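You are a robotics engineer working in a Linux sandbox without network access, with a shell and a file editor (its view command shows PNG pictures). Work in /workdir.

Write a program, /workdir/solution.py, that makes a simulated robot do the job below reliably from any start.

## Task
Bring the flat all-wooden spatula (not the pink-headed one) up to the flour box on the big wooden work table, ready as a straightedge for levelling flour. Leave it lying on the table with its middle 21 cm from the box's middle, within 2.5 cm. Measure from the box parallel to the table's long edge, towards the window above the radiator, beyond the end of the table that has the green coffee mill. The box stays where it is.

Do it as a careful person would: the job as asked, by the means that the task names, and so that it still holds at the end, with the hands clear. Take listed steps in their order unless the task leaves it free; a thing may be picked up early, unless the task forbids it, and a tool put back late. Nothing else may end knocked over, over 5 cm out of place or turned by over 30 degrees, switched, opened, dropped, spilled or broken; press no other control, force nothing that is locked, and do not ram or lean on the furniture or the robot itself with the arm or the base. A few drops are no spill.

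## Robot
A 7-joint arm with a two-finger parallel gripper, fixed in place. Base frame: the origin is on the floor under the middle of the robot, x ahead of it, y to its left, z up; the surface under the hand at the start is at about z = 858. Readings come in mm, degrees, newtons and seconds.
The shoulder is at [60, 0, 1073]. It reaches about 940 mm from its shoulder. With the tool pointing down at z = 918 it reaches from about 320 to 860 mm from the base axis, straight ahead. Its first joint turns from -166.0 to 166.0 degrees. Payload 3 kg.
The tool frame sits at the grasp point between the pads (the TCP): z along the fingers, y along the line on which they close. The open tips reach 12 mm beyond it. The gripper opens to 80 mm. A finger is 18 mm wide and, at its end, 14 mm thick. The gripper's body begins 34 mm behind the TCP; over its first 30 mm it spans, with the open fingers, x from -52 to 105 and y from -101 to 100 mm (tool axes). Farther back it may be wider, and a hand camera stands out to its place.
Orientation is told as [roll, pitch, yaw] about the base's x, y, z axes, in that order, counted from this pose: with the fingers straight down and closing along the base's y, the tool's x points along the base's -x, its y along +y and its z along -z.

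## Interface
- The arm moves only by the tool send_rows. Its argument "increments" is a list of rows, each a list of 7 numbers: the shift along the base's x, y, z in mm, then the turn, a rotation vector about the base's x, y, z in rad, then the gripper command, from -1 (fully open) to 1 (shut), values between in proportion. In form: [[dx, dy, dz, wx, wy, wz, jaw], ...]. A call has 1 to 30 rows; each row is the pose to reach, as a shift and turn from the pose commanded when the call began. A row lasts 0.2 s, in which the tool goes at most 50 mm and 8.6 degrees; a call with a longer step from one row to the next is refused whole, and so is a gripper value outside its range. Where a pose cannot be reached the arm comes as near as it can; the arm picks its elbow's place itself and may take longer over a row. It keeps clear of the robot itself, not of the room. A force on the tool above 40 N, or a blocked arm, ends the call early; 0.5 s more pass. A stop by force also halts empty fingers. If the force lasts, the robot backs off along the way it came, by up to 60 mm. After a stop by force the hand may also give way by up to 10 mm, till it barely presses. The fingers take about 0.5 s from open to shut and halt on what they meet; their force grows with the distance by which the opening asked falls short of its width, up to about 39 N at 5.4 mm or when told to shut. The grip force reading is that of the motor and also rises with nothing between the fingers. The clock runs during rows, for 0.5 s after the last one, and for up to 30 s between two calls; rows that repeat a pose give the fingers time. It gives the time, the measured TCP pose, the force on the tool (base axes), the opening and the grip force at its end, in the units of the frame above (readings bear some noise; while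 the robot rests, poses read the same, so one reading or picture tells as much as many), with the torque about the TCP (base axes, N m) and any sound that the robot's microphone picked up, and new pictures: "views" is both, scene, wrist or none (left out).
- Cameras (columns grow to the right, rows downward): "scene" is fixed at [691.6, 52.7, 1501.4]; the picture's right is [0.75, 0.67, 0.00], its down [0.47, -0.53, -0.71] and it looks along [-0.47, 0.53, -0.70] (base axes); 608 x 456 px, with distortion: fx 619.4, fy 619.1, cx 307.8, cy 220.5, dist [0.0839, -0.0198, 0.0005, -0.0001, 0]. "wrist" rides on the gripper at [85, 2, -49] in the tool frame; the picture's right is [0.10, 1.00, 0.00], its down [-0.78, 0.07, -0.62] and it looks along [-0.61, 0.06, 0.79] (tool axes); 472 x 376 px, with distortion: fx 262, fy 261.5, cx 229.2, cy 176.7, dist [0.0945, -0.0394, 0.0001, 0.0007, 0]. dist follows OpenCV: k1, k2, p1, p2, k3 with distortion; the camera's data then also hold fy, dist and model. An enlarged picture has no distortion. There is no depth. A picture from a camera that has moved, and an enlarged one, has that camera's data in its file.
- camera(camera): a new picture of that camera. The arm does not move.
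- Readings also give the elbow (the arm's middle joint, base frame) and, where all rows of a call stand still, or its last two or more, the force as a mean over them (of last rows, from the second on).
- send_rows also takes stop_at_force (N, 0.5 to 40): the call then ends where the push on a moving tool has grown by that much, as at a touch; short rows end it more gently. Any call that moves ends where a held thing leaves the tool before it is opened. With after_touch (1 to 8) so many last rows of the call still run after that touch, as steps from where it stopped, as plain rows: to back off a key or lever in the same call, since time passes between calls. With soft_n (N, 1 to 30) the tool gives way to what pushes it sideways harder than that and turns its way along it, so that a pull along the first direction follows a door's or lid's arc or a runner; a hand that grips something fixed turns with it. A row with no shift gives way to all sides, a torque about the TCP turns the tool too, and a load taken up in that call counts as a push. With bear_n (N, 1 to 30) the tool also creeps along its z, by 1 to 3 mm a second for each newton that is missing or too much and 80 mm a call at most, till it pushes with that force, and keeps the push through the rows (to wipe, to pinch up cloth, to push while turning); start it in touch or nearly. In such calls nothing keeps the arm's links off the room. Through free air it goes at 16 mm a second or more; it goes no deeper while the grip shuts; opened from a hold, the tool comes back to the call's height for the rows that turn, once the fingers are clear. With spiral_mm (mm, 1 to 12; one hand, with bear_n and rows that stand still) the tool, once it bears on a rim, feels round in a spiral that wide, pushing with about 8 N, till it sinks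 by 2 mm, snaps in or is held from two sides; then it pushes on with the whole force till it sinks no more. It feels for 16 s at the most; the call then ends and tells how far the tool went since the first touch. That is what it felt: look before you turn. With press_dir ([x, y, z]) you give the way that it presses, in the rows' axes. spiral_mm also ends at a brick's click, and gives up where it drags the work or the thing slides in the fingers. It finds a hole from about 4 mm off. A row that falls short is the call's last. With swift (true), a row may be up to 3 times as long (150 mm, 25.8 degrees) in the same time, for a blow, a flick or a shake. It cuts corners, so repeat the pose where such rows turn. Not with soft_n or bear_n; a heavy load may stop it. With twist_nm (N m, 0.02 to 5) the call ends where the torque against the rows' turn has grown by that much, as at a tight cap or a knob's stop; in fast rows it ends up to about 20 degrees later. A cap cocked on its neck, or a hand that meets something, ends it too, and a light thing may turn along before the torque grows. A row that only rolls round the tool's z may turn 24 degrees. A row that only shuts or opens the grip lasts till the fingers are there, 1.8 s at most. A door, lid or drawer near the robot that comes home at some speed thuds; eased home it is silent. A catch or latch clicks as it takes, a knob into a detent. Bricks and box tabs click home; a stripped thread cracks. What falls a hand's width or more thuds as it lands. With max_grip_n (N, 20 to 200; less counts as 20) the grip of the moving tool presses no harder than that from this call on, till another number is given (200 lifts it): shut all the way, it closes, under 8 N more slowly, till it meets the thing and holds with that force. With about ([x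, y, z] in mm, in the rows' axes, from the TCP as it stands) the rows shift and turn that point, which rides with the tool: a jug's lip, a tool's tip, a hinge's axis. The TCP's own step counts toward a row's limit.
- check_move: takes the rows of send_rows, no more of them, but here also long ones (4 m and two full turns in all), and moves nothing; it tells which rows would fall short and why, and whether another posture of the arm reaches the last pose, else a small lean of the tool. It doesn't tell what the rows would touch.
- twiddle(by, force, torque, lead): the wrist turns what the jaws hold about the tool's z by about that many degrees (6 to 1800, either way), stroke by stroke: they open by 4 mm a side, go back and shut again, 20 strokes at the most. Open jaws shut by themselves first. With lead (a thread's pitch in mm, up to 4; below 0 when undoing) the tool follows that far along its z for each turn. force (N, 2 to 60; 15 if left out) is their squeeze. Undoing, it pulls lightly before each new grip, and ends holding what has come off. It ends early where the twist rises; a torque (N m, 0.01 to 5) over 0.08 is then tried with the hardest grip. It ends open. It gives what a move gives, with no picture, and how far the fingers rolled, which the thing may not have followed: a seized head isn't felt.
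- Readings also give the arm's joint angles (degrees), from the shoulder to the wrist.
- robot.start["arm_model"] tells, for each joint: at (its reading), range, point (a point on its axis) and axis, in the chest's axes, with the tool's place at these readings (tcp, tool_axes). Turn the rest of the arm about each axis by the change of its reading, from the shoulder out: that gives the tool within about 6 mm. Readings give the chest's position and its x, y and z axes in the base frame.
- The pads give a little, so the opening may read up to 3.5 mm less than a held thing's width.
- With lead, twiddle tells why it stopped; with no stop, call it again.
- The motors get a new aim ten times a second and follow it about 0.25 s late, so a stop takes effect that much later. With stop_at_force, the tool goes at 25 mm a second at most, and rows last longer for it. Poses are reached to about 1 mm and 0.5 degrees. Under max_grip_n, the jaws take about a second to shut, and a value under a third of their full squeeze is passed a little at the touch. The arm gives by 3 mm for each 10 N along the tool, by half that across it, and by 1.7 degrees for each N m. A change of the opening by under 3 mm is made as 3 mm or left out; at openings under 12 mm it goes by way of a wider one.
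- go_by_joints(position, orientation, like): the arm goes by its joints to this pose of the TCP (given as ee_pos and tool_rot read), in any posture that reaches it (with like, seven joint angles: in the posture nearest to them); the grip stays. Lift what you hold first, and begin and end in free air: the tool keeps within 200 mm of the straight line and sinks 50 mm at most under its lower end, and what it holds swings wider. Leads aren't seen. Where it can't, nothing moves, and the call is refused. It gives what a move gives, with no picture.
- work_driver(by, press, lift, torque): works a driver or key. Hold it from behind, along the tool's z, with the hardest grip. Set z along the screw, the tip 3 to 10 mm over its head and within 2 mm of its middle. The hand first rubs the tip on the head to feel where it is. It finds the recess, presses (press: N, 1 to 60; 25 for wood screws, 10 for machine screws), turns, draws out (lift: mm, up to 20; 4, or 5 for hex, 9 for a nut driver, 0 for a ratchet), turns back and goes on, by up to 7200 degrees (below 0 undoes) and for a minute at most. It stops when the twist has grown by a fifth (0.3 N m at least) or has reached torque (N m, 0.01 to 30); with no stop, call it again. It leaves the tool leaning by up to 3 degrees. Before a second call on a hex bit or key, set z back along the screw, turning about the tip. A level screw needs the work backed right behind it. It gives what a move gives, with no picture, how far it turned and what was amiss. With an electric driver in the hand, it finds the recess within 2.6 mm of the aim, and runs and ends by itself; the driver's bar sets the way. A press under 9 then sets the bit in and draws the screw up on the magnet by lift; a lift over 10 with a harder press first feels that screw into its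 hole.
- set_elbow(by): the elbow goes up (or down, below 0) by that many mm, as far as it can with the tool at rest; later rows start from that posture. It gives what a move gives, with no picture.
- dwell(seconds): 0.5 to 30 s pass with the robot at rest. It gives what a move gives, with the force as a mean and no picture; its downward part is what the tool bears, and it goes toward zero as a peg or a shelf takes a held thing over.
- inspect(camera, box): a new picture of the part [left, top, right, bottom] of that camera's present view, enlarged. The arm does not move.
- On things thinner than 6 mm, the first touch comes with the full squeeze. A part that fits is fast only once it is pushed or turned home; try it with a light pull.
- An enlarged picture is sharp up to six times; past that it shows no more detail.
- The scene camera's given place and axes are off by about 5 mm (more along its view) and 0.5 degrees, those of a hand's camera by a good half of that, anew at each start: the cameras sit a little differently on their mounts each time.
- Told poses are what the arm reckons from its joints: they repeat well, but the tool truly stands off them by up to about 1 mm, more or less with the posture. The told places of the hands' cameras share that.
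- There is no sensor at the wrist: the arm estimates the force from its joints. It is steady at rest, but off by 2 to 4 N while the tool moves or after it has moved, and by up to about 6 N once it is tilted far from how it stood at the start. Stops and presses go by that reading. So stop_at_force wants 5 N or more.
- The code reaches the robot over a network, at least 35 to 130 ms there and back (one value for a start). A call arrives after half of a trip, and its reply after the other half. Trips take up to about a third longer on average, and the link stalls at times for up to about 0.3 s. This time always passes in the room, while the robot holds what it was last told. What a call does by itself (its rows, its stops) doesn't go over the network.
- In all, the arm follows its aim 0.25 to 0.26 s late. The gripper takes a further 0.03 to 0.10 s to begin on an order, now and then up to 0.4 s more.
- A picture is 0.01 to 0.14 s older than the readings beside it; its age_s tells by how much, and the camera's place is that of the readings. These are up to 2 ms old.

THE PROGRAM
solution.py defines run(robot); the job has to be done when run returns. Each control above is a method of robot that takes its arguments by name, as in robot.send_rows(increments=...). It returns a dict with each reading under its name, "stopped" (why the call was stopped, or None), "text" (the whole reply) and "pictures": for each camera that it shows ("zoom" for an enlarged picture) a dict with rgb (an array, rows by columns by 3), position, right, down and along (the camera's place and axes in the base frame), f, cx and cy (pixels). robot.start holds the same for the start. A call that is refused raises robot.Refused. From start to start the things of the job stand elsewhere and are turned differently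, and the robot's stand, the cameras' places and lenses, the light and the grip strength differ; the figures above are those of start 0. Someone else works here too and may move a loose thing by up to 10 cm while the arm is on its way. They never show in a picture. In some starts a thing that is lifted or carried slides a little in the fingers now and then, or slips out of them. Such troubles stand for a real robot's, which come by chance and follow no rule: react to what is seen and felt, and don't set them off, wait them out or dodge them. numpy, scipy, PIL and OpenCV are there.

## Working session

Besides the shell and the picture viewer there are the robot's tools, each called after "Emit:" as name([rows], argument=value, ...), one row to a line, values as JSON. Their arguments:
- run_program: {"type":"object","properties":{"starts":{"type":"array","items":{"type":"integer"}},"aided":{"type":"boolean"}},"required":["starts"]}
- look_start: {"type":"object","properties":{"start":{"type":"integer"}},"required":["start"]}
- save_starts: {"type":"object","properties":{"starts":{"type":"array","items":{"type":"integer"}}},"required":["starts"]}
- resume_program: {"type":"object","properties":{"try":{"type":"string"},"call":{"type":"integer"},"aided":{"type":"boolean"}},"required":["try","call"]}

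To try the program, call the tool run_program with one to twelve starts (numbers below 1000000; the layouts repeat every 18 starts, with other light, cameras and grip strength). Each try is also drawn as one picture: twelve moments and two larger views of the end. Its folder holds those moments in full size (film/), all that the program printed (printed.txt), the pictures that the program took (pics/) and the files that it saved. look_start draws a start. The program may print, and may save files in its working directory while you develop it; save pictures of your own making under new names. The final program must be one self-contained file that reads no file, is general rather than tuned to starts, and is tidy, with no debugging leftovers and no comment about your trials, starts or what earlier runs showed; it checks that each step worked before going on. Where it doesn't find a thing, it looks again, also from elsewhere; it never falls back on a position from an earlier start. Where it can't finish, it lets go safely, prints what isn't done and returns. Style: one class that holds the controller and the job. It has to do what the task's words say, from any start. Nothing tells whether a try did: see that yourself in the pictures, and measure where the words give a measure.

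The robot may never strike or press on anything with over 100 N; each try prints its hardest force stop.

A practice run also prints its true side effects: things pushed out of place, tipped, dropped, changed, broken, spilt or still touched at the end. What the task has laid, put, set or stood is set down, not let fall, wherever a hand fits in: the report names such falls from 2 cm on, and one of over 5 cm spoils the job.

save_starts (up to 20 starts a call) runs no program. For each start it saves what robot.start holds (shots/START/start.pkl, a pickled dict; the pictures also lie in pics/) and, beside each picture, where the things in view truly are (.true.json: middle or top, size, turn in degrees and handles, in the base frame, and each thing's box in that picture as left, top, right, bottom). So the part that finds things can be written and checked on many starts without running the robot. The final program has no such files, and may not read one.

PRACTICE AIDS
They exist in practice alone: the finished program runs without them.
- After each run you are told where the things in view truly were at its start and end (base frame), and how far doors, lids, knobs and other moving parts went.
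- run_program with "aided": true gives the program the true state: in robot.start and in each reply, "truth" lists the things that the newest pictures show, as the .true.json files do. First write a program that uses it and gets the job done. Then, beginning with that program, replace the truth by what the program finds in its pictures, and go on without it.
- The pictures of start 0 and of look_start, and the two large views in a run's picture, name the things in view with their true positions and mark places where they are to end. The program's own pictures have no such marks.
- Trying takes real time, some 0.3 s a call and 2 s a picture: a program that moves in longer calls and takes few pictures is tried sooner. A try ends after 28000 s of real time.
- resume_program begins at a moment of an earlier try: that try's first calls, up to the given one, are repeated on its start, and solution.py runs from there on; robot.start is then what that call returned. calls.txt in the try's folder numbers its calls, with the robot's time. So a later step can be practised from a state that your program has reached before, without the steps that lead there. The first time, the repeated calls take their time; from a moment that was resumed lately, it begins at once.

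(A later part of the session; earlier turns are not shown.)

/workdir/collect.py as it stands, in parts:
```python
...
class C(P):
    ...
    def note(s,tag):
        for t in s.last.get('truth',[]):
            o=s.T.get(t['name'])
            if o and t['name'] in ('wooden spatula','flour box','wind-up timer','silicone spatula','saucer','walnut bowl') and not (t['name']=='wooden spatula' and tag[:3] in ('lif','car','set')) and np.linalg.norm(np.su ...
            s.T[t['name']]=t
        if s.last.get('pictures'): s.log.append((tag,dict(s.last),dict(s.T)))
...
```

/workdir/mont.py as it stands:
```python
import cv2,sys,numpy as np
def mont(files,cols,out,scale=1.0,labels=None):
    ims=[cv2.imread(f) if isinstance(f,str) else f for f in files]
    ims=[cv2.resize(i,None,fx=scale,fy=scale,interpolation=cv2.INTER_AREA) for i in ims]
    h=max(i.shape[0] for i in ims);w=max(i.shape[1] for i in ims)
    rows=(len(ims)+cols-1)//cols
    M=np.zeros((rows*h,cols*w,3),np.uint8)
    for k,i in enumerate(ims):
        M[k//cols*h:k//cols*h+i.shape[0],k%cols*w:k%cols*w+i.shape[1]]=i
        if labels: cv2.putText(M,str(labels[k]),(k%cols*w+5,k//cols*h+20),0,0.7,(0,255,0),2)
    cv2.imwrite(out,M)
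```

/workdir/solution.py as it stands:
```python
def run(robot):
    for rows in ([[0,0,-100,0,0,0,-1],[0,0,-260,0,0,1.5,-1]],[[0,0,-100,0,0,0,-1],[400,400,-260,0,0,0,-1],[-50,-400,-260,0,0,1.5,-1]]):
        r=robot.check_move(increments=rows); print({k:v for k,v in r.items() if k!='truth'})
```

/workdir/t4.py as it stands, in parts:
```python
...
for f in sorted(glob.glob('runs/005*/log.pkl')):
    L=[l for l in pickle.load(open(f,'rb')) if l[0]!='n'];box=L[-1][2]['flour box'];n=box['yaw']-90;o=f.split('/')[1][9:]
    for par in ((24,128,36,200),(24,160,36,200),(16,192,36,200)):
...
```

```bash
cd /workdir; cat > job.py <<'E'
"""Lay the all-wooden spatula 21 cm from the flour box, towards the window above the radiator.

Lengths are in mm and angles in degrees, in the base frame. A thing's pose is (x, y, z, yaw), taken
at the middle of its underside; the hand's pose is (x, y, z, yaw, pitch), taken at the TCP.
"""
import itertools
from types import SimpleNamespace

import cv2
import numpy as np
from scipy import ndimage
from scipy.spatial.transform import Rotation

# The job.
DISTANCE = 210.0
TOLERANCE = 25.0
CLOSE_ENOUGH = 11.0
ATTEMPTS = 10

# The things. The spatula's x runs from its middle to its blade.
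ROUGH_TABLE_Z = 858.0
BOX_SIZE = np.array([90.0, 70.0, 180.0])
HOLE_X = -144.0
SPATULA_OUTLINE = np.array([
    (-153, 0), (-151, -5.5), (-145, -8.7), (-135, -9.3), (-116, -6.3), (72, -5.2), (77, -6.5),
    (99, -25.5), (106, -28.5), (146, -28.5), (148, -26), (149.5, -10), (148, 10), (145, 26),
    (142, 28.5), (103, 28.5), (97, 26), (77, 6.5), (72, 5.2), (-116, 6.3), (-135, 9.3),
    (-145, 8.7), (-151, 5.5)])

# The robot. The hand's outline is seen from above, with its camera at -x.
TOOL_DOWN = np.diag([-1.0, 1.0, -1.0])
SHOULDER = np.array([60.0, 0.0, 1073.0])
WRIST_BACK, WRIST_ASIDE, WRIST_REACH = 207.0, 88.0, 705.0
FINGERTIP = 12.5
HAND_OUTLINE = np.array([
    (35, -101), (55, -40), (55, 40), (35, 101), (-35, 101), (-50, 40), (-115, 28), (-115, -28),
    (-50, -40), (-35, -101)])
OPEN, AJAR, SHUT = -1.0, -0.2, 1.0
TOUCH_FORCE = 7.0

# Heights above the table.
LOOK_HEIGHT = 390.0
CLEAR_HEIGHT = 265.0
CARRY_HEIGHT = 22.0


class SpatulaJob:
    """Finds the spatula, the box and the table's window end, moves the spatula and checks it."""

    def __init__(self, robot):
        self.robot = robot
        self.state = robot.start
        self.jaw = OPEN
        self.table_z = ROUGH_TABLE_Z
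        self.across = None          # bearing straight across the table, away from the robot
        self.window_side = None     # +1 if the radiator's window lies left of that, else -1
        self.box = None
        self.box_in_scene = None
        self.clutter = None
        self.failed_grips = []

    # ------------------------------------------------------------------ geometry

    @staticmethod
    def heading(yaw):
        return np.stack([np.cos(np.radians(yaw)), np.sin(np.radians(yaw))], -1)

    @staticmethod
    def bearing(place):
        """Direction of a place as seen from the shoulder."""
        return float(np.degrees(np.arctan2(place[1] - SHOULDER[1], place[0] - SHOULDER[0])))

    @staticmethod
    def apart(a, b):
        return float(np.hypot(a[0] - b[0], a[1] - b[1]))

    @staticmethod
    def placed(poses, points):
        """Points given in a thing's own frame, in the base frame for each of its poses."""
        poses = np.asarray(poses, float)[..., None, :]
        cos, sin = np.cos(np.radians(poses[..., 3])), np.sin(np.radians(poses[..., 3]))
        x, y, z = np.asarray(points, float).T
        return np.stack([poses[..., 0] + cos * x - sin * y, poses[..., 1] + sin * x + cos * y,
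                         poses[..., 2] + z], -1)

    @staticmethod
    def trace(outline, count, z=0.0):
        """Evenly spaced points on an anticlockwise outline, and their outward normals."""
        loop = np.vstack([outline, outline[:1]])
        way = np.r_[0, np.cumsum(np.hypot(*np.diff(loop, axis=0).T))]
        ticks = np.linspace(0, way[-1], count + 1)
        ring = np.stack([np.interp(ticks, way, c) for c in loop.T] + [np.full(count + 1, z)], -1)
        normals = np.cross(np.diff(ring, axis=0), [0, 0, 1])
        return (ring[1:] + ring[:-1]) / 2, normals / np.linalg.norm(normals, axis=1, keepdims=True)

    def grid(self, middle, half, step, height=0.0):
        ticks = np.arange(-half, half + step / 2, step, dtype=float)
        x, y = np.meshgrid(middle[0] + ticks, middle[1] + ticks, indexing="ij")
        return np.stack([x, y, np.full_like(x, self.table_z + height)], -1)

    @staticmethod
    def climb(score, pose, steps, rounds=3):
        """Pattern search with shrinking steps; returns the best score and its pose."""
        moves = np.array(list(itertools.product(*[(0, -s, s) if s else (0,) for s in steps])), float)
        for _ in range(rounds):
            for _ in range(10):
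                scores = score(pose + moves)
                best = int(np.argmax(scores))
                pose = pose + moves[best]
                if best == 0:
                    break
            moves /= 2
        return float(scores[best]), pose

    # ------------------------------------------------------------------ pictures

    @staticmethod
    def lens(picture):
        return SimpleNamespace(
            rgb=picture["rgb"], position=np.array(picture["position"], float),
            axes=np.array([picture["right"], picture["down"], picture["along"]], float),
            focal=np.array([picture["f"], picture.get("fy", picture["f"])]),
            centre=np.array([picture["cx"], picture["cy"]]),
            dist=np.array(picture.get("dist", np.zeros(5)), float))

    @staticmethod
    def project(view, points):
        x, y, depth = np.moveaxis((points - view.position) @ view.axes.T, -1, 0)
        x, y = np.where(depth > 1, x, 1e3) / np.maximum(depth, 1), y / np.maximum(depth, 1)
        k1, k2, p1, p2, k3 = view.dist
        r2 = np.minimum(x * x + y * y, 2.0)
        gain = 1 + r2 * (k1 + r2 * (k2 + r2 * k3))
        u = x * gain + 2 * p1 * x * y + p2 * (r2 + 2 * x * x)
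        v = y * gain + 2 * p2 * x * y + p1 * (r2 + 2 * y * y)
        return np.stack([u, v], -1) * view.focal + view.centre

    @staticmethod
    def on_plane(view, pixels, z):
        """Where the rays through these pixels meet the level z."""
        flat = ((pixels - view.centre) / view.focal).reshape(-1, 1, 2)
        flat = cv2.undistortPoints(flat, np.eye(3), view.dist)[:, 0]
        rays = np.c_[flat, np.ones(len(flat))] @ view.axes
        return view.position + rays * (z - view.position[2]) / np.minimum(rays[:, 2:], -1e-3)

    def sample(self, view, layer, points):
        """A picture layer's value at points in the room; NaN where they are not in view."""
        pixels = self.project(view, points)
        return ndimage.map_coordinates(layer, [pixels[..., 1], pixels[..., 0]], order=1, cval=np.nan)

    def hand_mask(self, view):
        """The pixels of a wrist picture that the fingers and the gripper's body may cover."""
        axes = self.tool_turn().as_matrix() @ TOOL_DOWN
        gap = self.state["opening"] / 2
        blocks = [((-14, 14), (side * (gap - 5), side * (gap + 23 - 0.35 * z)), (z - 5, z + 5))
                  for side in (-1, 1) for z in range(12, -40, -8)]
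        blocks += [((-52, 32), (y, y + 25), (-40, -30)) for y in range(-100, 100, 25)]
        mask = np.zeros(view.rgb.shape[:2], np.uint8)
        for block in blocks:
            corners = np.array(list(itertools.product(*block))) @ axes.T + self.state["ee_pos"]
            cv2.fillConvexPoly(mask, cv2.convexHull(self.project(view, corners).astype(np.int32)), 1)
        return mask > 0

    def view(self, camera, reply=None):
        """A picture (a new one, or that of a reply) with its colours taken against the table's wood."""
        view = self.lens((reply or self.robot.camera(camera=camera))["pictures"][camera])
        log = np.log(cv2.GaussianBlur(view.rgb.astype(np.float32), (0, 0), 0.7) + 8)
        if camera == "wrist":
            log[self.hand_mask(view)] = np.nan
        points = self.grid((0, 0), 950, 15).reshape(-1, 3)
        points = points[np.abs(np.hypot(*points[:, :2].T) - 630) < 320]
        colours = np.stack([self.sample(view, log[..., k], points) for k in range(3)], -1)
        if np.isfinite(colours[:, 0]).sum() < 30:
            colours = log.reshape(-1, 3)
        wood = np.median(colours[colours[:, 0] > np.nanpercentile(colours[:, 0], 90) - 0.4], 0)
        red, green, blue = np.moveaxis(log - wood, -1, 0)
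        view.light, view.pale, view.green = red, blue - red, green - 0.6 * red - 0.4 * blue
        # The spatula is a little lighter and yellower than the table, but not white like flour.
        view.tone = (red + green) / 2 + 2 * view.green - np.maximum(view.pale - 0.2, 0) * 1.5
        return view

    # ------------------------------------------------------------------ the room

    def plank_direction(self, views):
        """Direction (0 to 180) of the table top's seams and grain, and so of its long edge."""
        angles = np.arange(0, 180, 0.5)
        power = np.zeros(len(angles))
        points = self.grid((0, 0), 900, 2.5)
        for view in views:
            light = self.sample(view, view.light, points)
            wood = (np.abs(self.sample(view, view.pale, points)) < 0.3) & (light > -0.45)
            wood = ndimage.binary_erosion(ndimage.binary_closing(wood, iterations=2), iterations=5)
            light = np.nan_to_num(light)
            detail = np.clip(light - cv2.GaussianBlur(light, (0, 0), 2), -0.1, 0.1)[wood]
            places = points[wood][:, :2]
            for k, normal in enumerate(self.heading(angles + 90)):
                power[k] += np.sum(np.bincount((places @ normal / 2.5 + 520).astype(int), detail) ** 2)
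        return float(angles[np.argmax(power)])

    def ribbing(self, view, yaw):
        """How clearly (0 to 1) a radiator's evenly spaced upright ribs show in that direction."""
        side, up = np.meshgrid(np.arange(-600, 600, 1.5), np.arange(-360, -30, 1.5))
        wall = np.dstack([1000 * self.heading(yaw) + side[..., None] * self.heading(yaw + 90), up])
        shade = self.sample(view, np.log(view.rgb.mean(2) + 8), view.position + wall)
        strips = ndimage.convolve1d(shade, np.full(24, 1 / 24), axis=0)[::4]
        strips -= ndimage.gaussian_filter1d(strips, 6, axis=1, truncate=2)
        tiles = np.lib.stride_tricks.sliding_window_view(strips, 128, axis=1)[:, ::8].reshape(-1, 128)
        waves = 2 * np.abs(np.fft.rfft(tiles, 1024)[:, 60:170] / 128) ** 2
        return float(np.sort(np.nan_to_num(waves.max(1) / (tiles.var(1) + 1e-5)))[-40:].mean())

    def map_clutter(self, views):
        """Map the table's near edge and the distance to whatever stands on it, the box apart."""
        step = 5.0
        points = self.grid(self.box, 850, step, height=20)
        light, pale, green = (np.array([self.sample(v, getattr(v, name), points) for v in views])
                              for name in ("light", "pale", "green"))
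        seen = np.isfinite(light).any(0)
        bare = ((light > -0.8) & (np.abs(pale) < 0.3) & (np.abs(green) < 0.09)).any(0)
        white = ((light > -0.5) & (pale > 0.25) & (np.abs(green) < 0.09)).any(0)

        depth = points[..., :2] @ self.heading(self.across)
        edge = self.box[:2] @ self.heading(self.across) - 100
        while edge > 0:
            strip = seen & (np.abs(depth - edge) < step)
            if np.sum(bare & strip) <= 0.4 * np.sum(strip):
                break
            edge -= step

        taken = seen & ~bare & (depth > edge + 15) & (self.box_gap(points) > 25)
        labels, count = ndimage.label(ndimage.binary_opening(taken, iterations=2))
        for label in range(1, count + 1):
            blob = labels == label
            if blob.sum() * step ** 2 < 7500 and white[blob].mean() > 0.8:
                labels[blob] = 0    # a dusting of flour
        taken = ndimage.binary_fill_holes(labels > 0)
        gap = step * (ndimage.distance_transform_edt(~taken) - ndimage.distance_transform_edt(taken))
        self.clutter = SimpleNamespace(gap=gap, corner=points[0, 0, :2], step=step, edge=edge)

    def clutter_gap(self, points):
        cells = np.moveaxis((points[..., :2] - self.clutter.corner) / self.clutter.step, -1, 0)
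        return ndimage.map_coordinates(self.clutter.gap, cells, order=0, mode="nearest")

    def box_gap(self, points):
        """Signed distance from the box's footprint."""
        axes = self.heading(self.box[3] + np.array([0, 90]))
        beyond = np.abs((points[..., :2] - self.box[:2]) @ axes.T) - BOX_SIZE[:2] / 2
        return np.linalg.norm(np.maximum(beyond, 0), axis=-1) + np.minimum(beyond.max(-1), 0)

    # ------------------------------------------------------------------ the box

    def box_score(self, view, poses, blur=1.0):
        """How well the box's silhouette parts pale card from wood, for each pose (1 at best)."""
        edges = []
        for axis in range(3):
            along, a, b = np.roll(np.eye(3), -axis, 0)
            for i, j, t in itertools.product((-1, 1), (-1, 1), np.linspace(-0.8, 0.8, 6)):
                edges.append(((i * a + j * b + t * along + [0, 0, 1]) * BOX_SIZE / 2, i * a, j * b))
        points, *faces = np.moveaxis(np.array(edges), 1, 0)
        spots = self.placed(poses, points)
        rays = spots - view.position
        one, other = (self.placed(poses, points + face) - spots for face in faces)
        rim = (one * rays).sum(-1) * (other * rays).sum(-1) < 0
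        out = np.cross(np.cross(one, other), rays)
        out *= np.sign((out * (one + other)).sum(-1, keepdims=True))
        pixel = np.linalg.norm(rays, axis=-1, keepdims=True) / view.focal[0]
        out *= 1.3 * blur * pixel / (np.linalg.norm(out, axis=-1, keepdims=True) + 1e-9)
        inside, outside = (self.sample(view, view.pale, p[rim]) for p in (spots - out, spots + out))
        contrast = np.zeros(rim.shape)
        contrast[rim] = np.nan_to_num(np.tanh((inside - outside) / 0.2))
        sides, shown = contrast.reshape(-1, 12, 6).mean(2), rim[:, ::6]
        return 0.8 * sides.sum(1) / np.maximum(shown.sum(1), 1) + 0.2 * np.where(shown, sides, 1).min(1)

    def find_box(self, view):
        """Likely poses of the box as (score, pose), best first."""
        points = self.grid((0, 0), 1250, 10).reshape(-1, 3)
        points = points[(np.hypot(*points[:, :2].T) < 1250) & (points[:, :2] @ self.heading(self.across) > 250)]
        pale = np.clip(np.nan_to_num(view.pale) / 0.3, 0, 1) * (view.light > -0.9)
        points = points[self.sample(view, cv2.blur(pale, (3, 3)), points + [0, 0, 60]) > 0.2]
        poses = np.c_[points, np.full(len(points), self.across + 90)]
        core = self.placed(poses, list(itertools.product((-25, 25), (-20, 20), range(10, 180, 40))))
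        poses = poses[np.nan_to_num(self.sample(view, pale, core), nan=0.5).mean(1) > 0.6]
        scores = self.box_score(view, poses, 4.0)
        fits = []
        while len(poses) and len(fits) < 3:
            pose = poses[np.argmax(scores)]
            others = np.hypot(*(poses - pose)[:, :2].T) > 80
            poses, scores = poses[others], scores[others]
            pose = max((self.climb(lambda p: self.box_score(view, p, 3.0), pose + [0, 0, 0, turn], (8, 8, 0, 8), 2)
                        for turn in (0, 60, 120)), key=lambda fit: fit[0])[1]
            fits.append(self.climb(lambda p: self.box_score(view, p), pose, (3, 3, 3, 3)))
        return sorted(fits, key=lambda fit: -fit[0])

    def box_has_moved(self):
        """Whether the scene camera shows the box somewhere else than it last was."""
        before = self.box if self.box_in_scene is None else self.box_in_scene
        for score, pose in self.find_box(self.view("scene")):
            if score > 0.7 and self.apart(pose, self.box) < 160:
                self.box_in_scene = pose
                return self.apart(pose, before) > 35
        return False

    # ------------------------------------------------------------------ the spatula

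    def spatula_contrast(self, view, poses, blur):
        """Contrast along each side of the handle and of the blade, and round the hanging hole."""
        points, normals = self.trace(SPATULA_OUTLINE, 120, z=6.0)
        reach = blur * max(1.5, np.linalg.norm(poses[0, :3] - view.position) / view.focal[0])
        hole = np.tile([HOLE_X, 0, 10], (12, 1))
        ring = hole + 6.5 * np.c_[self.heading(np.arange(0, 360, 30)), np.zeros(12)]
        wood = self.placed(poses, np.r_[points - min(reach, 4.5) * normals, ring])
        beside = self.placed(poses, np.r_[points + reach * normals, hole])
        step = self.sample(view, view.tone, wood) - self.sample(view, view.tone, beside)
        rim = np.tanh(step[:, :-12] / 0.1)
        part = 2 * (points[:, 0] > 72) + (points[:, 1] > 0)
        return [rim[:, part == k] for k in range(4)] + [np.tanh(step[:, -12:] / 0.4)]

    def spatula_score(self, view, poses, blur=1.0):
        """How well the whole spatula shows at each pose (1 at best)."""
        parts = np.array([np.nan_to_num(c).mean(1) for c in self.spatula_contrast(view, poses, blur)])
        return 0.6 * parts.mean(0) + 0.4 * parts.min(0)

    def find_spatula(self, view):
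        """Likely poses of the wooden spatula as (score, pose), best first.

        Its outline is swung round each dark spot that could be the hanging hole.
        """
        light = np.nan_to_num(view.light)
        disc = cv2.getStructuringElement(cv2.MORPH_ELLIPSE, (15, 15))
        dark = cv2.GaussianBlur(cv2.morphologyEx(light, cv2.MORPH_BLACKHAT, disc), (0, 0), 1.2)
        peaks = (dark == ndimage.maximum_filter(dark, 9)) & (dark > 0.1)
        rows, columns = np.nonzero(peaks & (cv2.blur(light, (21, 21)) > -0.9))
        if not len(rows):
            return []
        holes = self.on_plane(view, np.c_[columns, rows][np.argsort(-dark[rows, columns])], self.table_z + 10)
        yaws = np.arange(0, 360, 1.5)
        guesses = []
        for hole in holes[np.hypot(*holes[:, :2].T) < 1100][:150]:
            poses = np.c_[hole[:2] - HOLE_X * self.heading(yaws), np.full(len(yaws), self.table_z), yaws]
            scores = self.spatula_score(view, poses, 2.0)
            guesses.append((scores.max(), poses[np.argmax(scores)]))
        fits = []
        for _, pose in sorted(guesses, key=lambda fit: -fit[0])[:6]:
            _, pose = self.climb(lambda p: self.spatula_score(view, p, 2.0), pose, (3, 3, 0, 1.2), 2)
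            score, pose = self.climb(lambda p: self.spatula_score(view, p), pose, (2, 2, 0, 0.8))
            blade = self.placed(pose, list(itertools.product((100, 115, 130), (-12, 0, 12), (6,))))
            if np.median(self.sample(view, view.green, blade)) > -0.05:     # wood, not pink
                fits.append((score, pose))
        return sorted(fits, key=lambda fit: -fit[0])

    def spatula_nearby(self, expected):
        """The spatula's pose from the part that the lowered hand sees; None if it isn't as expected."""
        view = self.view("wrist")

        def score(poses):
            contrast = np.hstack(self.spatula_contrast(view, poses, 1.5))
            seen = np.maximum(np.isfinite(contrast).sum(1), 20)
            return np.nansum(contrast, 1) / seen - 0.002 * np.hypot(*(poses - expected)[:, :2].T)

        shifts = np.array(list(itertools.product(range(-60, 61, 3), range(-12, 13, 2), (0,), (-3, 0, 3))))
        poses = np.c_[self.placed(expected, shifts[:, :3]), expected[3] + shifts[:, 3]]
        fit, pose = self.climb(score, poses[np.argmax(score(poses))], (1, 1, 0, 0.5), 2)
        return pose if fit > 0.4 and self.apart(pose, expected) < 25 else None

    # ------------------------------------------------------------------ the arm

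    def tool_turn(self):
        return Rotation.from_euler("xyz", self.state["tool_rot"], degrees=True)

    def unwound(self, place, yaw):
        """The same yaw, counted the way that the wrist can turn to it at that place."""
        return self.bearing(place) + (yaw - self.bearing(place) + 135) % 360 - 135

    def hand_pose(self):
        place, (_, pitch, yaw) = self.state["ee_pos"], self.state["tool_rot"]
        return np.array([*place, self.unwound(place, yaw), pitch])

    def at_height(self, pose, height):
        return np.r_[pose[:2], self.table_z + height, pose[3:]]

    def stretch(self, pose):
        """Distance from the shoulder to the wrist for a pose of the hand."""
        lean = np.radians(pose[4])
        fingers = -np.r_[np.sin(lean) * self.heading(pose[3]), np.cos(lean)]
        flange = pose[:3] - WRIST_BACK * fingers - SHOULDER
        return float(np.hypot(np.linalg.norm(np.cross(flange, fingers)) - WRIST_ASIDE, flange @ fingers))

    def drawn_in(self, pose):
        """The pose, drawn towards the shoulder as far as needed to be in reach."""
        while self.stretch(pose) > WRIST_REACH:
            pose = pose - np.r_[3 * self.heading(self.bearing(pose)), 0, 0, 0]
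        return pose

    def rows(self, poses):
        back = self.tool_turn().inv()
        turns = [Rotation.from_euler("yz", [pose[4], pose[3]], degrees=True) * back for pose in poses]
        return [[*map(float, np.r_[pose[:3] - self.state["ee_pos"], turn.as_rotvec()]), self.jaw]
                for pose, turn in zip(poses, turns)]

    def move(self, goals, step=35.0, **limits):
        """Go straight from goal to goal, by at most `step` a row; returns whether the hand arrived."""
        path = [self.hand_pose()]
        for goal in goals:
            change = goal - path[-1]
            length = max(np.linalg.norm(change[:3]), 5 * np.linalg.norm(change[3:]))
            path += list(np.linspace(path[-1], goal, int(length / step) + 2)[1:])
        for first in range(1, len(path), 24):
            part = path[first:first + 24]
            self.state = self.robot.send_rows(increments=self.rows(part), views="none", **limits)
            if self.state["stopped"] or np.linalg.norm(part[-1][:3] - self.state["ee_pos"]) > 6:
                return False
        return True

    def set_jaw(self, jaw):
        if jaw != self.jaw:
            self.jaw = jaw
            self.state = self.robot.send_rows(increments=[[0, 0, 0, 0, 0, 0, jaw]] * 3, views="none")

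    def feel_down(self, pose, expected):
        """Lower the hand gently till it touches; returns how far above the expected height that was."""
        for _ in range(2):
            self.move([self.at_height(pose, expected - 9)], step=3, stop_at_force=TOUCH_FORCE)
            early = self.state["ee_pos"][2] - self.table_z - expected
            if early < 5:
                break
        return early

    def rise(self):
        """Take the empty hand straight up, clear of everything, and open it."""
        pose = self.hand_pose()
        height = pose[2] - self.table_z
        if height < CLEAR_HEIGHT - 10:
            levels = np.linspace(height, CLEAR_HEIGHT, int((CLEAR_HEIGHT - height) / 28) + 2)[1:]
            self.move([self.drawn_in(self.at_height(pose, level)) for level in levels])
            if self.state["ee_pos"][2] < self.table_z + BOX_SIZE[2] + 2 * FINGERTIP:
                raise RuntimeError("the hand cannot rise clear of the table")
        self.set_jaw(OPEN)

    def travel(self, pose):
        """Go to a pose high above the table, with the elbow upright; returns whether the hand arrived."""
        self.rise()
        swing = self.bearing(pose)
        try:
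            self.state = self.robot.go_by_joints(
                position=[*map(float, pose[:3])], orientation=[0.0, float(pose[4]), float((pose[3] + 180) % 360 - 180)],
                like=[swing, 0.0, 0.0, 110.0, 0.0, 70.0, float(swing - pose[3])])
        except self.robot.Refused:
            pass    # the straight move below then goes the whole way
        return self.move([pose])

    def look_at(self, place, height=0.0, turn=0.0):
        """A wrist view of a place from above, leaning out as far as the reach makes necessary."""
        yaw = self.bearing(place) + turn
        for pitch in range(12, -40, -3):
            back = (LOOK_HEIGHT - height) * np.tan(np.radians(29 - pitch))
            camera = np.r_[place[:2] - back * self.heading(yaw), self.table_z + LOOK_HEIGHT]
            tcp = camera + Rotation.from_euler("yz", [pitch, yaw], degrees=True).apply([90, 0, -50])
            pose = np.r_[tcp, yaw, pitch]
            roomy = back > 200 or self.apart(place, SHOULDER) < 520
            if roomy and self.stretch(pose) < WRIST_REACH - 20 and self.apart(pose, SHOULDER) < 720:
                break
        self.travel(self.drawn_in(pose))
        return self.view("wrist")

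    # ------------------------------------------------------------------ planning

    def crowding(self, poses, body):
        """Cost of a body's nearness to things at each pose, and its gaps to the box and the rest."""
        points = self.placed(poses, body)
        box, rest = self.box_gap(points).min(-1), self.clutter_gap(points).min(-1)
        return (np.maximum(50 - box, 0) / 10) ** 2 + (np.maximum(30 - rest, 0) / 12) ** 2, box, rest

    def workable(self, pose):
        wrist = pose[3] - self.bearing(pose)
        return (-100 < wrist < 190 and self.apart(pose, SHOULDER) > 290
                and self.stretch(pose + [0, 0, CARRY_HEIGHT, 0, 0]) < WRIST_REACH)

    def grip_options(self, spatula, goal):
        """Ways to take the spatula and to lay its middle on the goal, best first.

        The favourite grip is near the handle's end with the camera over the hole: there the camera
        can check the grip, and the blade reaches farthest. Leaning the hand adds a little reach.
        """
        hand = self.trace(HAND_OUTLINE, 36)[0]
        options = []
        for hold, way, lean in itertools.product((-85, -105, -65, -35, 0, 35), (1, -1), (0, 10)):
            place = spatula[:2] + hold * self.heading(spatula[3])
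            yaw = self.unwound(place, spatula[3] + 90 * (1 - way))
            pick = np.r_[place, self.table_z + FINGERTIP, yaw, -way * lean]
            pick_cost, box, rest = self.crowding(pick, hand)
            if not self.workable(pick) or box < 8 or rest < -25:
                continue
            inland = place @ self.heading(self.across) - self.clutter.edge
            pick_cost += (abs(hold + 85) / 25 + (1 - way) * 2 + lean / 7 + (max(15 - inland, 0) / 8) ** 2
                          + 3 * self.failed_grips.count((hold, way)))
            load = way * (self.trace(SPATULA_OUTLINE, 40)[0] - [hold, 0, 0])
            for turn in range(-180, 181, 6):
                put = pick + [0, 0, 0, turn, 0]
                put[:2] = goal + hold * self.heading(spatula[3] + turn)
                if self.workable(put):
                    cost, box, rest = self.crowding(put, np.r_[hand, load])
                    if box > 10 and rest > -10:
                        cost += pick_cost + abs(turn) / 90 + max(self.stretch(put) - 670, 0) / 30
                        options.append(SimpleNamespace(cost=cost, grip=(hold, way), pick=pick, put=put,
                                                       middle=-way * hold, body=np.r_[hand, load]))
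        return sorted(options, key=lambda option: option.cost)

    def way_round(self, plan):
        """The best pose to pass on the way from pick to put, or None if every way is blocked."""
        middle = (plan.pick + plan.put) / 2
        spread = range(-240, 241, 40)
        turns = np.linspace(-0.5, 0.5, 3) * (plan.put[3] - plan.pick[3])
        vias = [middle + [x, y, 0, turn, 0] for x, y, turn in itertools.product(spread, spread, turns)]
        vias = np.array([plan.pick] + [via for via in vias if self.workable(via)])
        paths = np.concatenate([np.linspace(plan.pick, vias, 16), np.linspace(vias, plan.put, 16)])
        cost, box, rest = self.crowding(paths, plan.body)
        inland = self.placed(paths, [(plan.middle, 0, 0)])[..., 0, :2] @ self.heading(self.across)
        cost += (np.maximum(self.clutter.edge + 70 - inland, 0) / 15) ** 2
        length = np.linalg.norm(np.diff(paths[..., :4], axis=0) * [1, 1, 1, 2], axis=-1).sum(0)
        free = (box.min(0) > min(10, box[0, 0] - 3)) & (rest.min(0) > min(0, rest[0, 0], rest[-1, 0]) - 6)
        total = np.where(free, cost.mean(0) + cost.max(0) + length / 200, np.inf)
        return vias[np.argmin(total)] if free.any() else None

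    def plan(self, spatula, goal):
        """Choose grip and route, and bring the hand over the grip.

        If no grip reaches the goal, the spatula goes to a place short of it to be gripped anew.
        """
        lift = np.array([0, 0, CARRY_HEIGHT, 0, 0])
        for short in (0, 70, 140, 210):
            tried = []
            for plan in self.grip_options(spatula, goal - short * self.heading(self.bearing(goal))):
                if tried.count(plan.grip) >= 3:
                    continue
                tried.append(plan.grip)
                plan.via = self.way_round(plan)
                if plan.via is not None and self.travel(self.drawn_in(self.at_height(plan.pick, CLEAR_HEIGHT))):
                    route = [plan.pick, plan.via + lift, plan.put + lift, plan.put]
                    if "fall short" not in self.robot.check_move(increments=self.rows(route))["text"]:
                        return plan
        return None

    # ------------------------------------------------------------------ the job's steps

    def survey(self):
        """Find how the table runs and which end has the radiator; returns the views taken."""
        views = [self.view(camera, self.robot.start) for camera in ("scene", "wrist")]
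        self.across = self.plank_direction(views) - 90
        watched = self.on_plane(views[0], views[0].centre, self.table_z)[0]
        if watched[:2] @ self.heading(self.across) < 0:
            self.across -= np.copysign(180, self.across)
        ribs = {-1: 0.0, 1: 0.0}
        for swing, field in ((0, 0.42), (-25, 0.3), (15, 0.3)):
            place = 480 * self.heading(self.across + swing)
            for side in ribs:
                self.travel(np.r_[place, self.table_z + 340, self.across + 70 * side, -38])
                view, yaw = self.view("wrist"), self.across + 90 * side
                aim = self.project(view, view.position + np.r_[1000 * self.heading(yaw - 5 * side), -190])
                half = field * view.focal * [1, 0.8]
                aim = np.clip(aim, half, view.rgb.shape[1::-1] - half)
                zoom = self.robot.inspect(camera="wrist", box=[*map(int, np.r_[aim - half, aim + half])])
                ribs[side] = max(ribs[side], self.ribbing(self.lens(zoom["pictures"]["zoom"]), yaw))
                views.append(view)
            if abs(ribs[1] - ribs[-1]) > 0.2:
                self.window_side = max(ribs, key=ribs.get)
                return views
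        raise RuntimeError("the radiator under the window was not found at either end of the table")

    @staticmethod
    def hints(find, views):
        fits = sorted((fit for view in views for fit in find(view)), key=lambda fit: -fit[0])
        return [pose for score, pose in fits[:3] if score > 0.45]

    def seek(self, name, find, hints, height=0.0, turn=0.0):
        """Look at the hinted places, then all over the table, till a thing shows clearly from near by."""
        sweep = [(distance * self.heading(self.across + swing), extra)
                 for distance, extra in ((720, 0), (520, -20), (900, 20)) for swing in (45, 15, -15, -45)]
        queue, visited = [(hint, 0) for hint in hints] + sweep, []
        while queue and len(visited) < 20:
            place, extra = queue.pop(0)
            ahead = place[:2] @ self.heading(self.across) > 150 and self.apart(place, SHOULDER) > 280
            if not ahead or any(self.apart(place, p) < 60 and extra == e for p, e in visited):
                continue
            visited.append((place, extra))
            view = self.look_at(place, height, turn + extra)
            for score, pose in find(view)[:1]:
                centred = self.apart(pose, place) < 130
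                if score > 0.6 and centred:
                    return pose, view
                if score > 0.4:
                    queue[:0] = [(pose, e) for e in ((25, -25) if centred else (0,))]
        raise RuntimeError(f"the {name} was not found")

    def goal(self):
        return self.box[:2] + DISTANCE * self.heading(self.across + 90 * self.window_side)

    def measure(self, box_hints, spatula_hints):
        """Look at the box, at the goal and at the spatula afresh; returns the spatula's pose."""
        first_time = self.box is None
        self.box, box_view = self.seek("flour box", self.find_box, box_hints, BOX_SIZE[2] / 2)
        goal_view = self.look_at(self.goal(), turn=10)
        views = [box_view, goal_view]
        if first_time:
            self.across += (self.plank_direction(views) - self.across) % 180 - 90
        _, self.box = self.climb(lambda p: sum(self.box_score(v, p) for v in views), self.box, (2, 2, 2, 2))
        if first_time:
            self.table_z = float(self.box[2])

        score, spatula = (self.find_spatula(goal_view) or [(0.0, None)])[0]
        if score < 0.6 or self.apart(spatula, self.goal()) > 100:
            if score >= 0.6:
                spatula_hints = [spatula] + spatula_hints
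            spatula_hints = spatula_hints + self.hints(self.find_spatula, [self.view("scene")])
            spatula, view = self.seek("wooden spatula", self.find_spatula, spatula_hints, turn=-10)
            views.append(view)
        self.map_clutter(views)
        return spatula

    def holding(self):
        return self.jaw == SHUT and 6 < self.state["opening"] < 20

    def check_grip(self, plan, height):
        """See how the spatula sits in the fingers and adapt the put pose; returns whether it showed."""
        hand = self.hand_pose()
        ahead = self.heading(hand[3])
        yaw = hand[3] + 90 * (1 - plan.grip[1])
        seen = self.spatula_nearby(np.r_[hand[:2] + plan.middle * ahead, self.table_z + height, yaw])
        if seen is not None:
            slid = (seen[:2] - hand[:2]) @ ahead - plan.middle
            plan.middle += slid
            plan.put[:2] -= slid * self.heading(plan.put[3])
            plan.put = self.drawn_in(plan.put)
        return seen is not None

    def pick_up(self, plan, spatula):
        """Straddle the handle, feel for the table and grip; returns whether the spatula is held."""
        self.set_jaw(AJAR)
        if not self.move([self.drawn_in(self.at_height(plan.pick, h)) for h in np.linspace(235, 80, 6)]):
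            self.failed_grips.append(plan.grip)
            return False
        arrived = any(self.move([self.at_height(plan.pick, 38)], step=5, stop_at_force=TOUCH_FORCE) for _ in range(2))
        if self.spatula_nearby(spatula) is None:
            return False
        if arrived:
            touch = FINGERTIP + 0.14 * abs(plan.pick[4])
            early = self.feel_down(plan.pick, touch)
            surface = early if self.state["stopped"] else 0.0
            self.move([self.at_height(plan.pick, surface + touch + 1.5)])
            if self.spatula_nearby(self.at_height(spatula, surface)) is not None:
                self.set_jaw(SHUT)
            if self.holding():
                self.table_z += surface
                plan.pick[2] = plan.via[2] = plan.put[2] = self.state["ee_pos"][2]
                if self.check_grip(plan, 0.0):
                    return True
        self.failed_grips.append(plan.grip)
        return False

    def carry(self, plan):
        """Carry the spatula low over the table and lower it onto the goal, unless it slips on the way."""
        lift = np.array([0, 0, CARRY_HEIGHT, 0, 0])
        if not (self.move([plan.pick + lift], step=6) and self.holding()):
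            return
        if not (self.move([plan.via + lift, plan.put + lift], step=16) and self.holding()):
            return
        self.check_grip(plan, CARRY_HEIGHT)
        if not (self.move([plan.put + lift], step=8) and self.holding()):
            return
        if self.feel_down(plan.put, plan.put[2] - self.table_z) > 8 and self.holding():
            # Something is in the way underneath: go back to where the table was free.
            self.failed_grips.append(plan.grip)
            self.move([plan.put + lift, plan.via + lift, plan.pick + lift], step=16)

    def let_go(self):
        """Set down whatever is held, release it and take the hand clear."""
        if self.jaw == SHUT and self.state["opening"] > 2:
            if self.state["ee_pos"][2] > self.table_z + FINGERTIP + 6:
                self.feel_down(self.hand_pose(), FINGERTIP + 2)
            self.set_jaw(AJAR)
            self.move([self.hand_pose() + [0, 0, 20, 0, 0]], step=8)
        self.rise()

    def work(self):
        views = self.survey()
        spatula = self.measure(self.hints(self.find_box, views), self.hints(self.find_spatula, views[:2]))
        for _ in range(ATTEMPTS):
            if self.apart(spatula, self.goal()) < CLOSE_ENOUGH:
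                break
            plan = self.plan(spatula, self.goal())
            if plan and self.pick_up(plan, spatula) and not self.box_has_moved():
                self.carry(plan)
                spatula = self.placed(self.hand_pose(), [(plan.middle, 0, 0)])[0]
            self.let_go()
            spatula = self.measure([self.box], [spatula])
        miss = self.apart(spatula, self.goal())
        if miss > TOLERANCE:
            raise RuntimeError(f"the spatula still lies {miss:.0f} mm from its place by the flour box")
        print(f"Done: the spatula lies {miss:.0f} mm from its place by the flour box.")

    def run(self):
        try:
            self.work()
        except (RuntimeError, self.robot.Refused) as problem:
            print(f"Not done: {problem}.")
            try:
                self.let_go()
            except (RuntimeError, self.robot.Refused) as stuck:
                print(f"The hand is not clear: {stuck}.")


def run(robot):
    SpatulaJob(robot).run()
E
cat > tail.py <<'E'


import pickle, time
class Dbg(SpatulaJob):
    pass
def run(robot):
    out=open('trace.txt','w'); views=[]
    def short(x):
        if isinstance(x,np.ndarray): return np.round(x,1).tolist() if x.size<8 else '..'
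        if isinstance(x,(float,np.floating)): return round(float(x),2)
        if isinstance(x,(list,tuple)): return [short(k) for k in x[:3]]
        if isinstance(x,SimpleNamespace): return {k:short(v) for k,v in vars(x).items()} if hasattr(x,'pick') else f'v{getattr(x,"n","")}'
        return x if isinstance(x,(int,str,bool,type(None))) else '.'
    def wrap(name):
        f=getattr(SpatulaJob,name)
        def g(self,*a,**k):
            t=time.process_time(); r=f(self,*a,**k)
            if name=='view':
                r.n=len(views); views.append((a[0],{k:v for k,v in vars(r).items() if k not in('light','pale','green','tone')},{k:v for k,v in self.state.items() if k!='pictures'},self.table_z,self.across,self.box))
            if name=='map_clutter': cv2.imwrite(f'clutter{len(views)}.png',(self.clutter.gap<0).astype(np.uint8)*255); r2=self.clutter.edge
            extra=f"{short(self.hand_pose())} q{np.round(self.state['joint angles']).astype(int).tolist()} o{self.state['opening']} {(self.state['stopped'] or '')[:60]}" if name in('move','set_jaw') else (r2 if name=='map_clutter' else (short([self.box,self.table_z,self.across]) if name=='measure' else (short(last[0]) if name=='spatula_nearby' else '')))
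            print(self.state['time_s'],name,short(a) if name not in('move',) else '','->',short(r),extra,f'[{time.process_time()-t:.1f}]',file=out,flush=True)
            return r
        setattr(Dbg,name,g)
    last=[None]
    def climb(*a,**k): last[0]=SpatulaJob.climb(*a,**k); return last[0]
    Dbg.climb=staticmethod(climb)
    for n in 'view ribbing plank_direction map_clutter find_box find_spatula spatula_nearby box_has_moved move set_jaw feel_down look_at plan measure check_grip pick_up carry'.split(): wrap(n)
    try: Dbg(robot).run()
    finally: pickle.dump(views,open('views.pkl','wb'))
E
cat job.py tail.py > solution.py
cat > t2.py <<'E'
from job import *
import pickle,glob,time
for f in sorted(glob.glob('runs/00[45]*/log.pkl')):
    L=[l for l in pickle.load(open(f,'rb')) if l[0]!='n'];box=L[-1][2]['flour box'];p=SpatulaJob(SimpleNamespace(start=L[0][1]));p.across=n=box['yaw']-90;o=f.split('/')[1][9:]
    for tag,d,T in L:
        p.state=d
        if tag[:3]=='rad': o+=f' r{p.ribbing(p.lens(d["pictures"]["zoom"]),n+np.sign(int(tag[3:]))*90):.2f}'
        for name,find,tags in (('flour box',p.find_box,('start','pan65','box')),('wooden spatula',p.find_spatula,('start','spA','check'))):
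          if tag in tags:
            t=T.get(name,box);F=find(p.view('scene' if tag=='start' else 'wrist',d))
            good=[x for x in F if p.apart(x[1],t['centre'])<50];bad=[x[0] for x in F if not any(x is y for y in good)]
            o+=f' |{name[0]}{tag[:3]} '+(f'{good[0][0]:.2f} e{p.apart(good[0][1],t["centre"]):.0f}' if good else '--')+f' b{max(bad+[0]):.2f}'
    print(o.replace('0.','.'))
E
time python3 t2.py
```

```text
0 |fsta .70 e9 b.35 |wsta .74 e7 b.25 |wspA .85 e3 b.37 |fbox .95 e5 b.35 |wche -- b.24
1 |fsta .36 e7 b.32 |wsta .78 e8 b.41 |wspA .80 e5 b.31 |fbox .85 e7 b.38 |wche .66 e4 b.28
2 |fsta -- b.37 |wsta .70 e9 b.28 |wspA .44 e2 b.23 |fbox .91 e5 b.45 |wche .38 e11 b.26
3 |fsta .87 e6 b.34 |wsta .64 e15 b.41 |wspA .66 e2 b.32 |fbox .79 e4 b.32 |wche -- b.27
4 |fsta .98 e10 b.28 |wsta .62 e16 b.33 |wspA .86 e2 b.00 |fbox .86 e5 b.27 |wche -- b.24
5 |fsta .97 e5 b.38 |wsta .89 e12 b.22 |wspA .62 e6 b.25 |fbox .94 e5 b.25 |wche .58 e6 b.21
6 |fsta .94 e5 b.28 |wsta .61 e13 b.29 |wspA .62 e6 b.00 |fbox .86 e4 b.27 |wche .76 e9 b.27
10 |fsta .87 e2 b.23 |wsta .79 e8 b.31 r.82 |fpan .58 e13 b.63 r.31 |wspA .49 e6 b.31 |fbox .86 e5 b.35 |wche -- b.30
11 |fsta .89 e18 b.35 |wsta .68 e15 b.00 r.91 |fpan .60 e29 b.46 r.32 |wspA .44 e10 b.27
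13 |fsta -- b.00 |wsta .53 e9 b.30 r.89 |fpan .50 e19 b.28 r.30 |wspA .81 e2 b.23 |fbox .82 e4 b.23 |wche -- b.23
14 |fsta .33 e7 b.30 |wsta .83 e12 b.30 r.88 |fpan .71 e21 b.29 r.28 |wspA .96 e2 b.30
15 |fsta .96 e10 b.43 |wsta .70 e9 b.31 r.88 |fpan .66 e13 b.37 r.33 |wspA .65 e4 b.27 |fbox .93 e2 b.30 |wche .58 e3 b.28
16 |fsta .31 e10 b.33 |wsta .62 e10 b.33 r.72 |fpan -- b.45 r.35 |wspA .89 e2 b.24 |fbox .89 e1 b.44 |wche .97 e3 b.38
17 |fsta .58 e6 b.29 |wsta .56 e11 b.32 r.91 |fpan .53 e22 b.38 r.37 |fbox .89 e7 b.38
20 |fsta .84 e6 b.47 |wsta .69 e8 b.27 r.79 |fpan -- b.48 r.36 |wspA .54 e8 b.22 |fbox .92 e6 b.41 |wche .67 e5 b.22
7 |fsta -- b.00 |wsta .64 e5 b.44 r.75 |fpan -- b.43 r.34 |wspA .86 e8 b.27 |fbox .94 e5 b.41 |wche .97 e8 b.27
8 |fsta .99 e22 b.39 |wsta .93 e12 b.00 r.96 |fpan .73 e14 b.00 r.34 |wspA .84 e3 b.18
9 |fsta -- b.21 |wsta .44 e18 b.38 r.98 |fpan .56 e47 b.42 r.34 |wspA .85 e4 b.25 |fbox .85 e3 b.24 |wche .84 e4 b.24
real	0m41.800s
user	0m41.470s
sys	0m0.768s
```

```bash
cd /workdir; cat > t3.py <<'E'
from job import *
from mont import *
import pickle
ims=[];lab=[]
for f,tg in (('004_start2','spA'),('004_start2','check'),('005_start10','spA'),('005_start11','spA'),('005_start20','spA'),('005_start15','check')):
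    for tag,d,T in pickle.load(open(f'runs/{f}/log.pkl','rb')):
        if tag==tg:
            p=SpatulaJob(SimpleNamespace(start=d));v=p.view('wrist',d);t=T['wooden spatula'];p.table_z=t['foot_top_z'][0]
            s,q=p.find_spatula(v)[0];s2,q2=p.climb(lambda x:p.spatula_score(v,x),q,(2,2,3,.5))
            print(f,tg,round(s,2),[round(float(np.nan_to_num(c).mean()),2) for c in p.spatula_contrast(v,q[None],1)],'zfree',round(s2,2),np.round(q2-q,1))
            S,U=np.meshgrid(np.arange(-170,170,.7),np.arange(-45,45,.7));X=p.placed(q,np.c_[S.ravel(),U.ravel(),0*S.ravel()+6]).reshape(*S.shape,3)
            a=np.dstack([p.sample(v,v.rgb[...,k].astype(float),X) for k in (2,1,0)])
            ims+=[np.nan_to_num(i).clip(0,255).astype(np.uint8) for i in (a,np.dstack([128+250*p.sample(v,v.tone,X)]*3),np.dstack([128+1500*p.sample(v,v.green,X)]*3))]
mont(ims,3,'pics/m.png',1)
E
python3 t3.py
```

```text
004_start2 spA 0.5 [0.95, 0.99, 0.32, 0.31, 0.61] zfree 0.91 [ 4.   1.  -8.2  0. ]
004_start2 check 0.42 [0.93, 0.9, 0.23, 0.25, 0.42] zfree 0.68 [  0.5   1.5 -15.8   0.1]
005_start10 spA 0.49 [0.79, 0.96, 0.61, 0.37, 0.32] zfree 0.75 [ 3.   0.5 -7.5  0. ]
005_start11 spA 0.52 [0.95, 0.99, 0.35, 0.36, 0.52] zfree 0.92 [ 5.  0. -9.  0.]
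005_start20 spA 0.89 [0.96, 0.99, 0.85, 0.87, 0.88] zfree 0.91 [ 1.   0.  -2.2 -0.1]
005_start15 check 0.74 [0.95, 0.95, 0.92, 0.64, 0.63] zfree 0.85 [ 3.  -0.5 -7.5  0.4]
```

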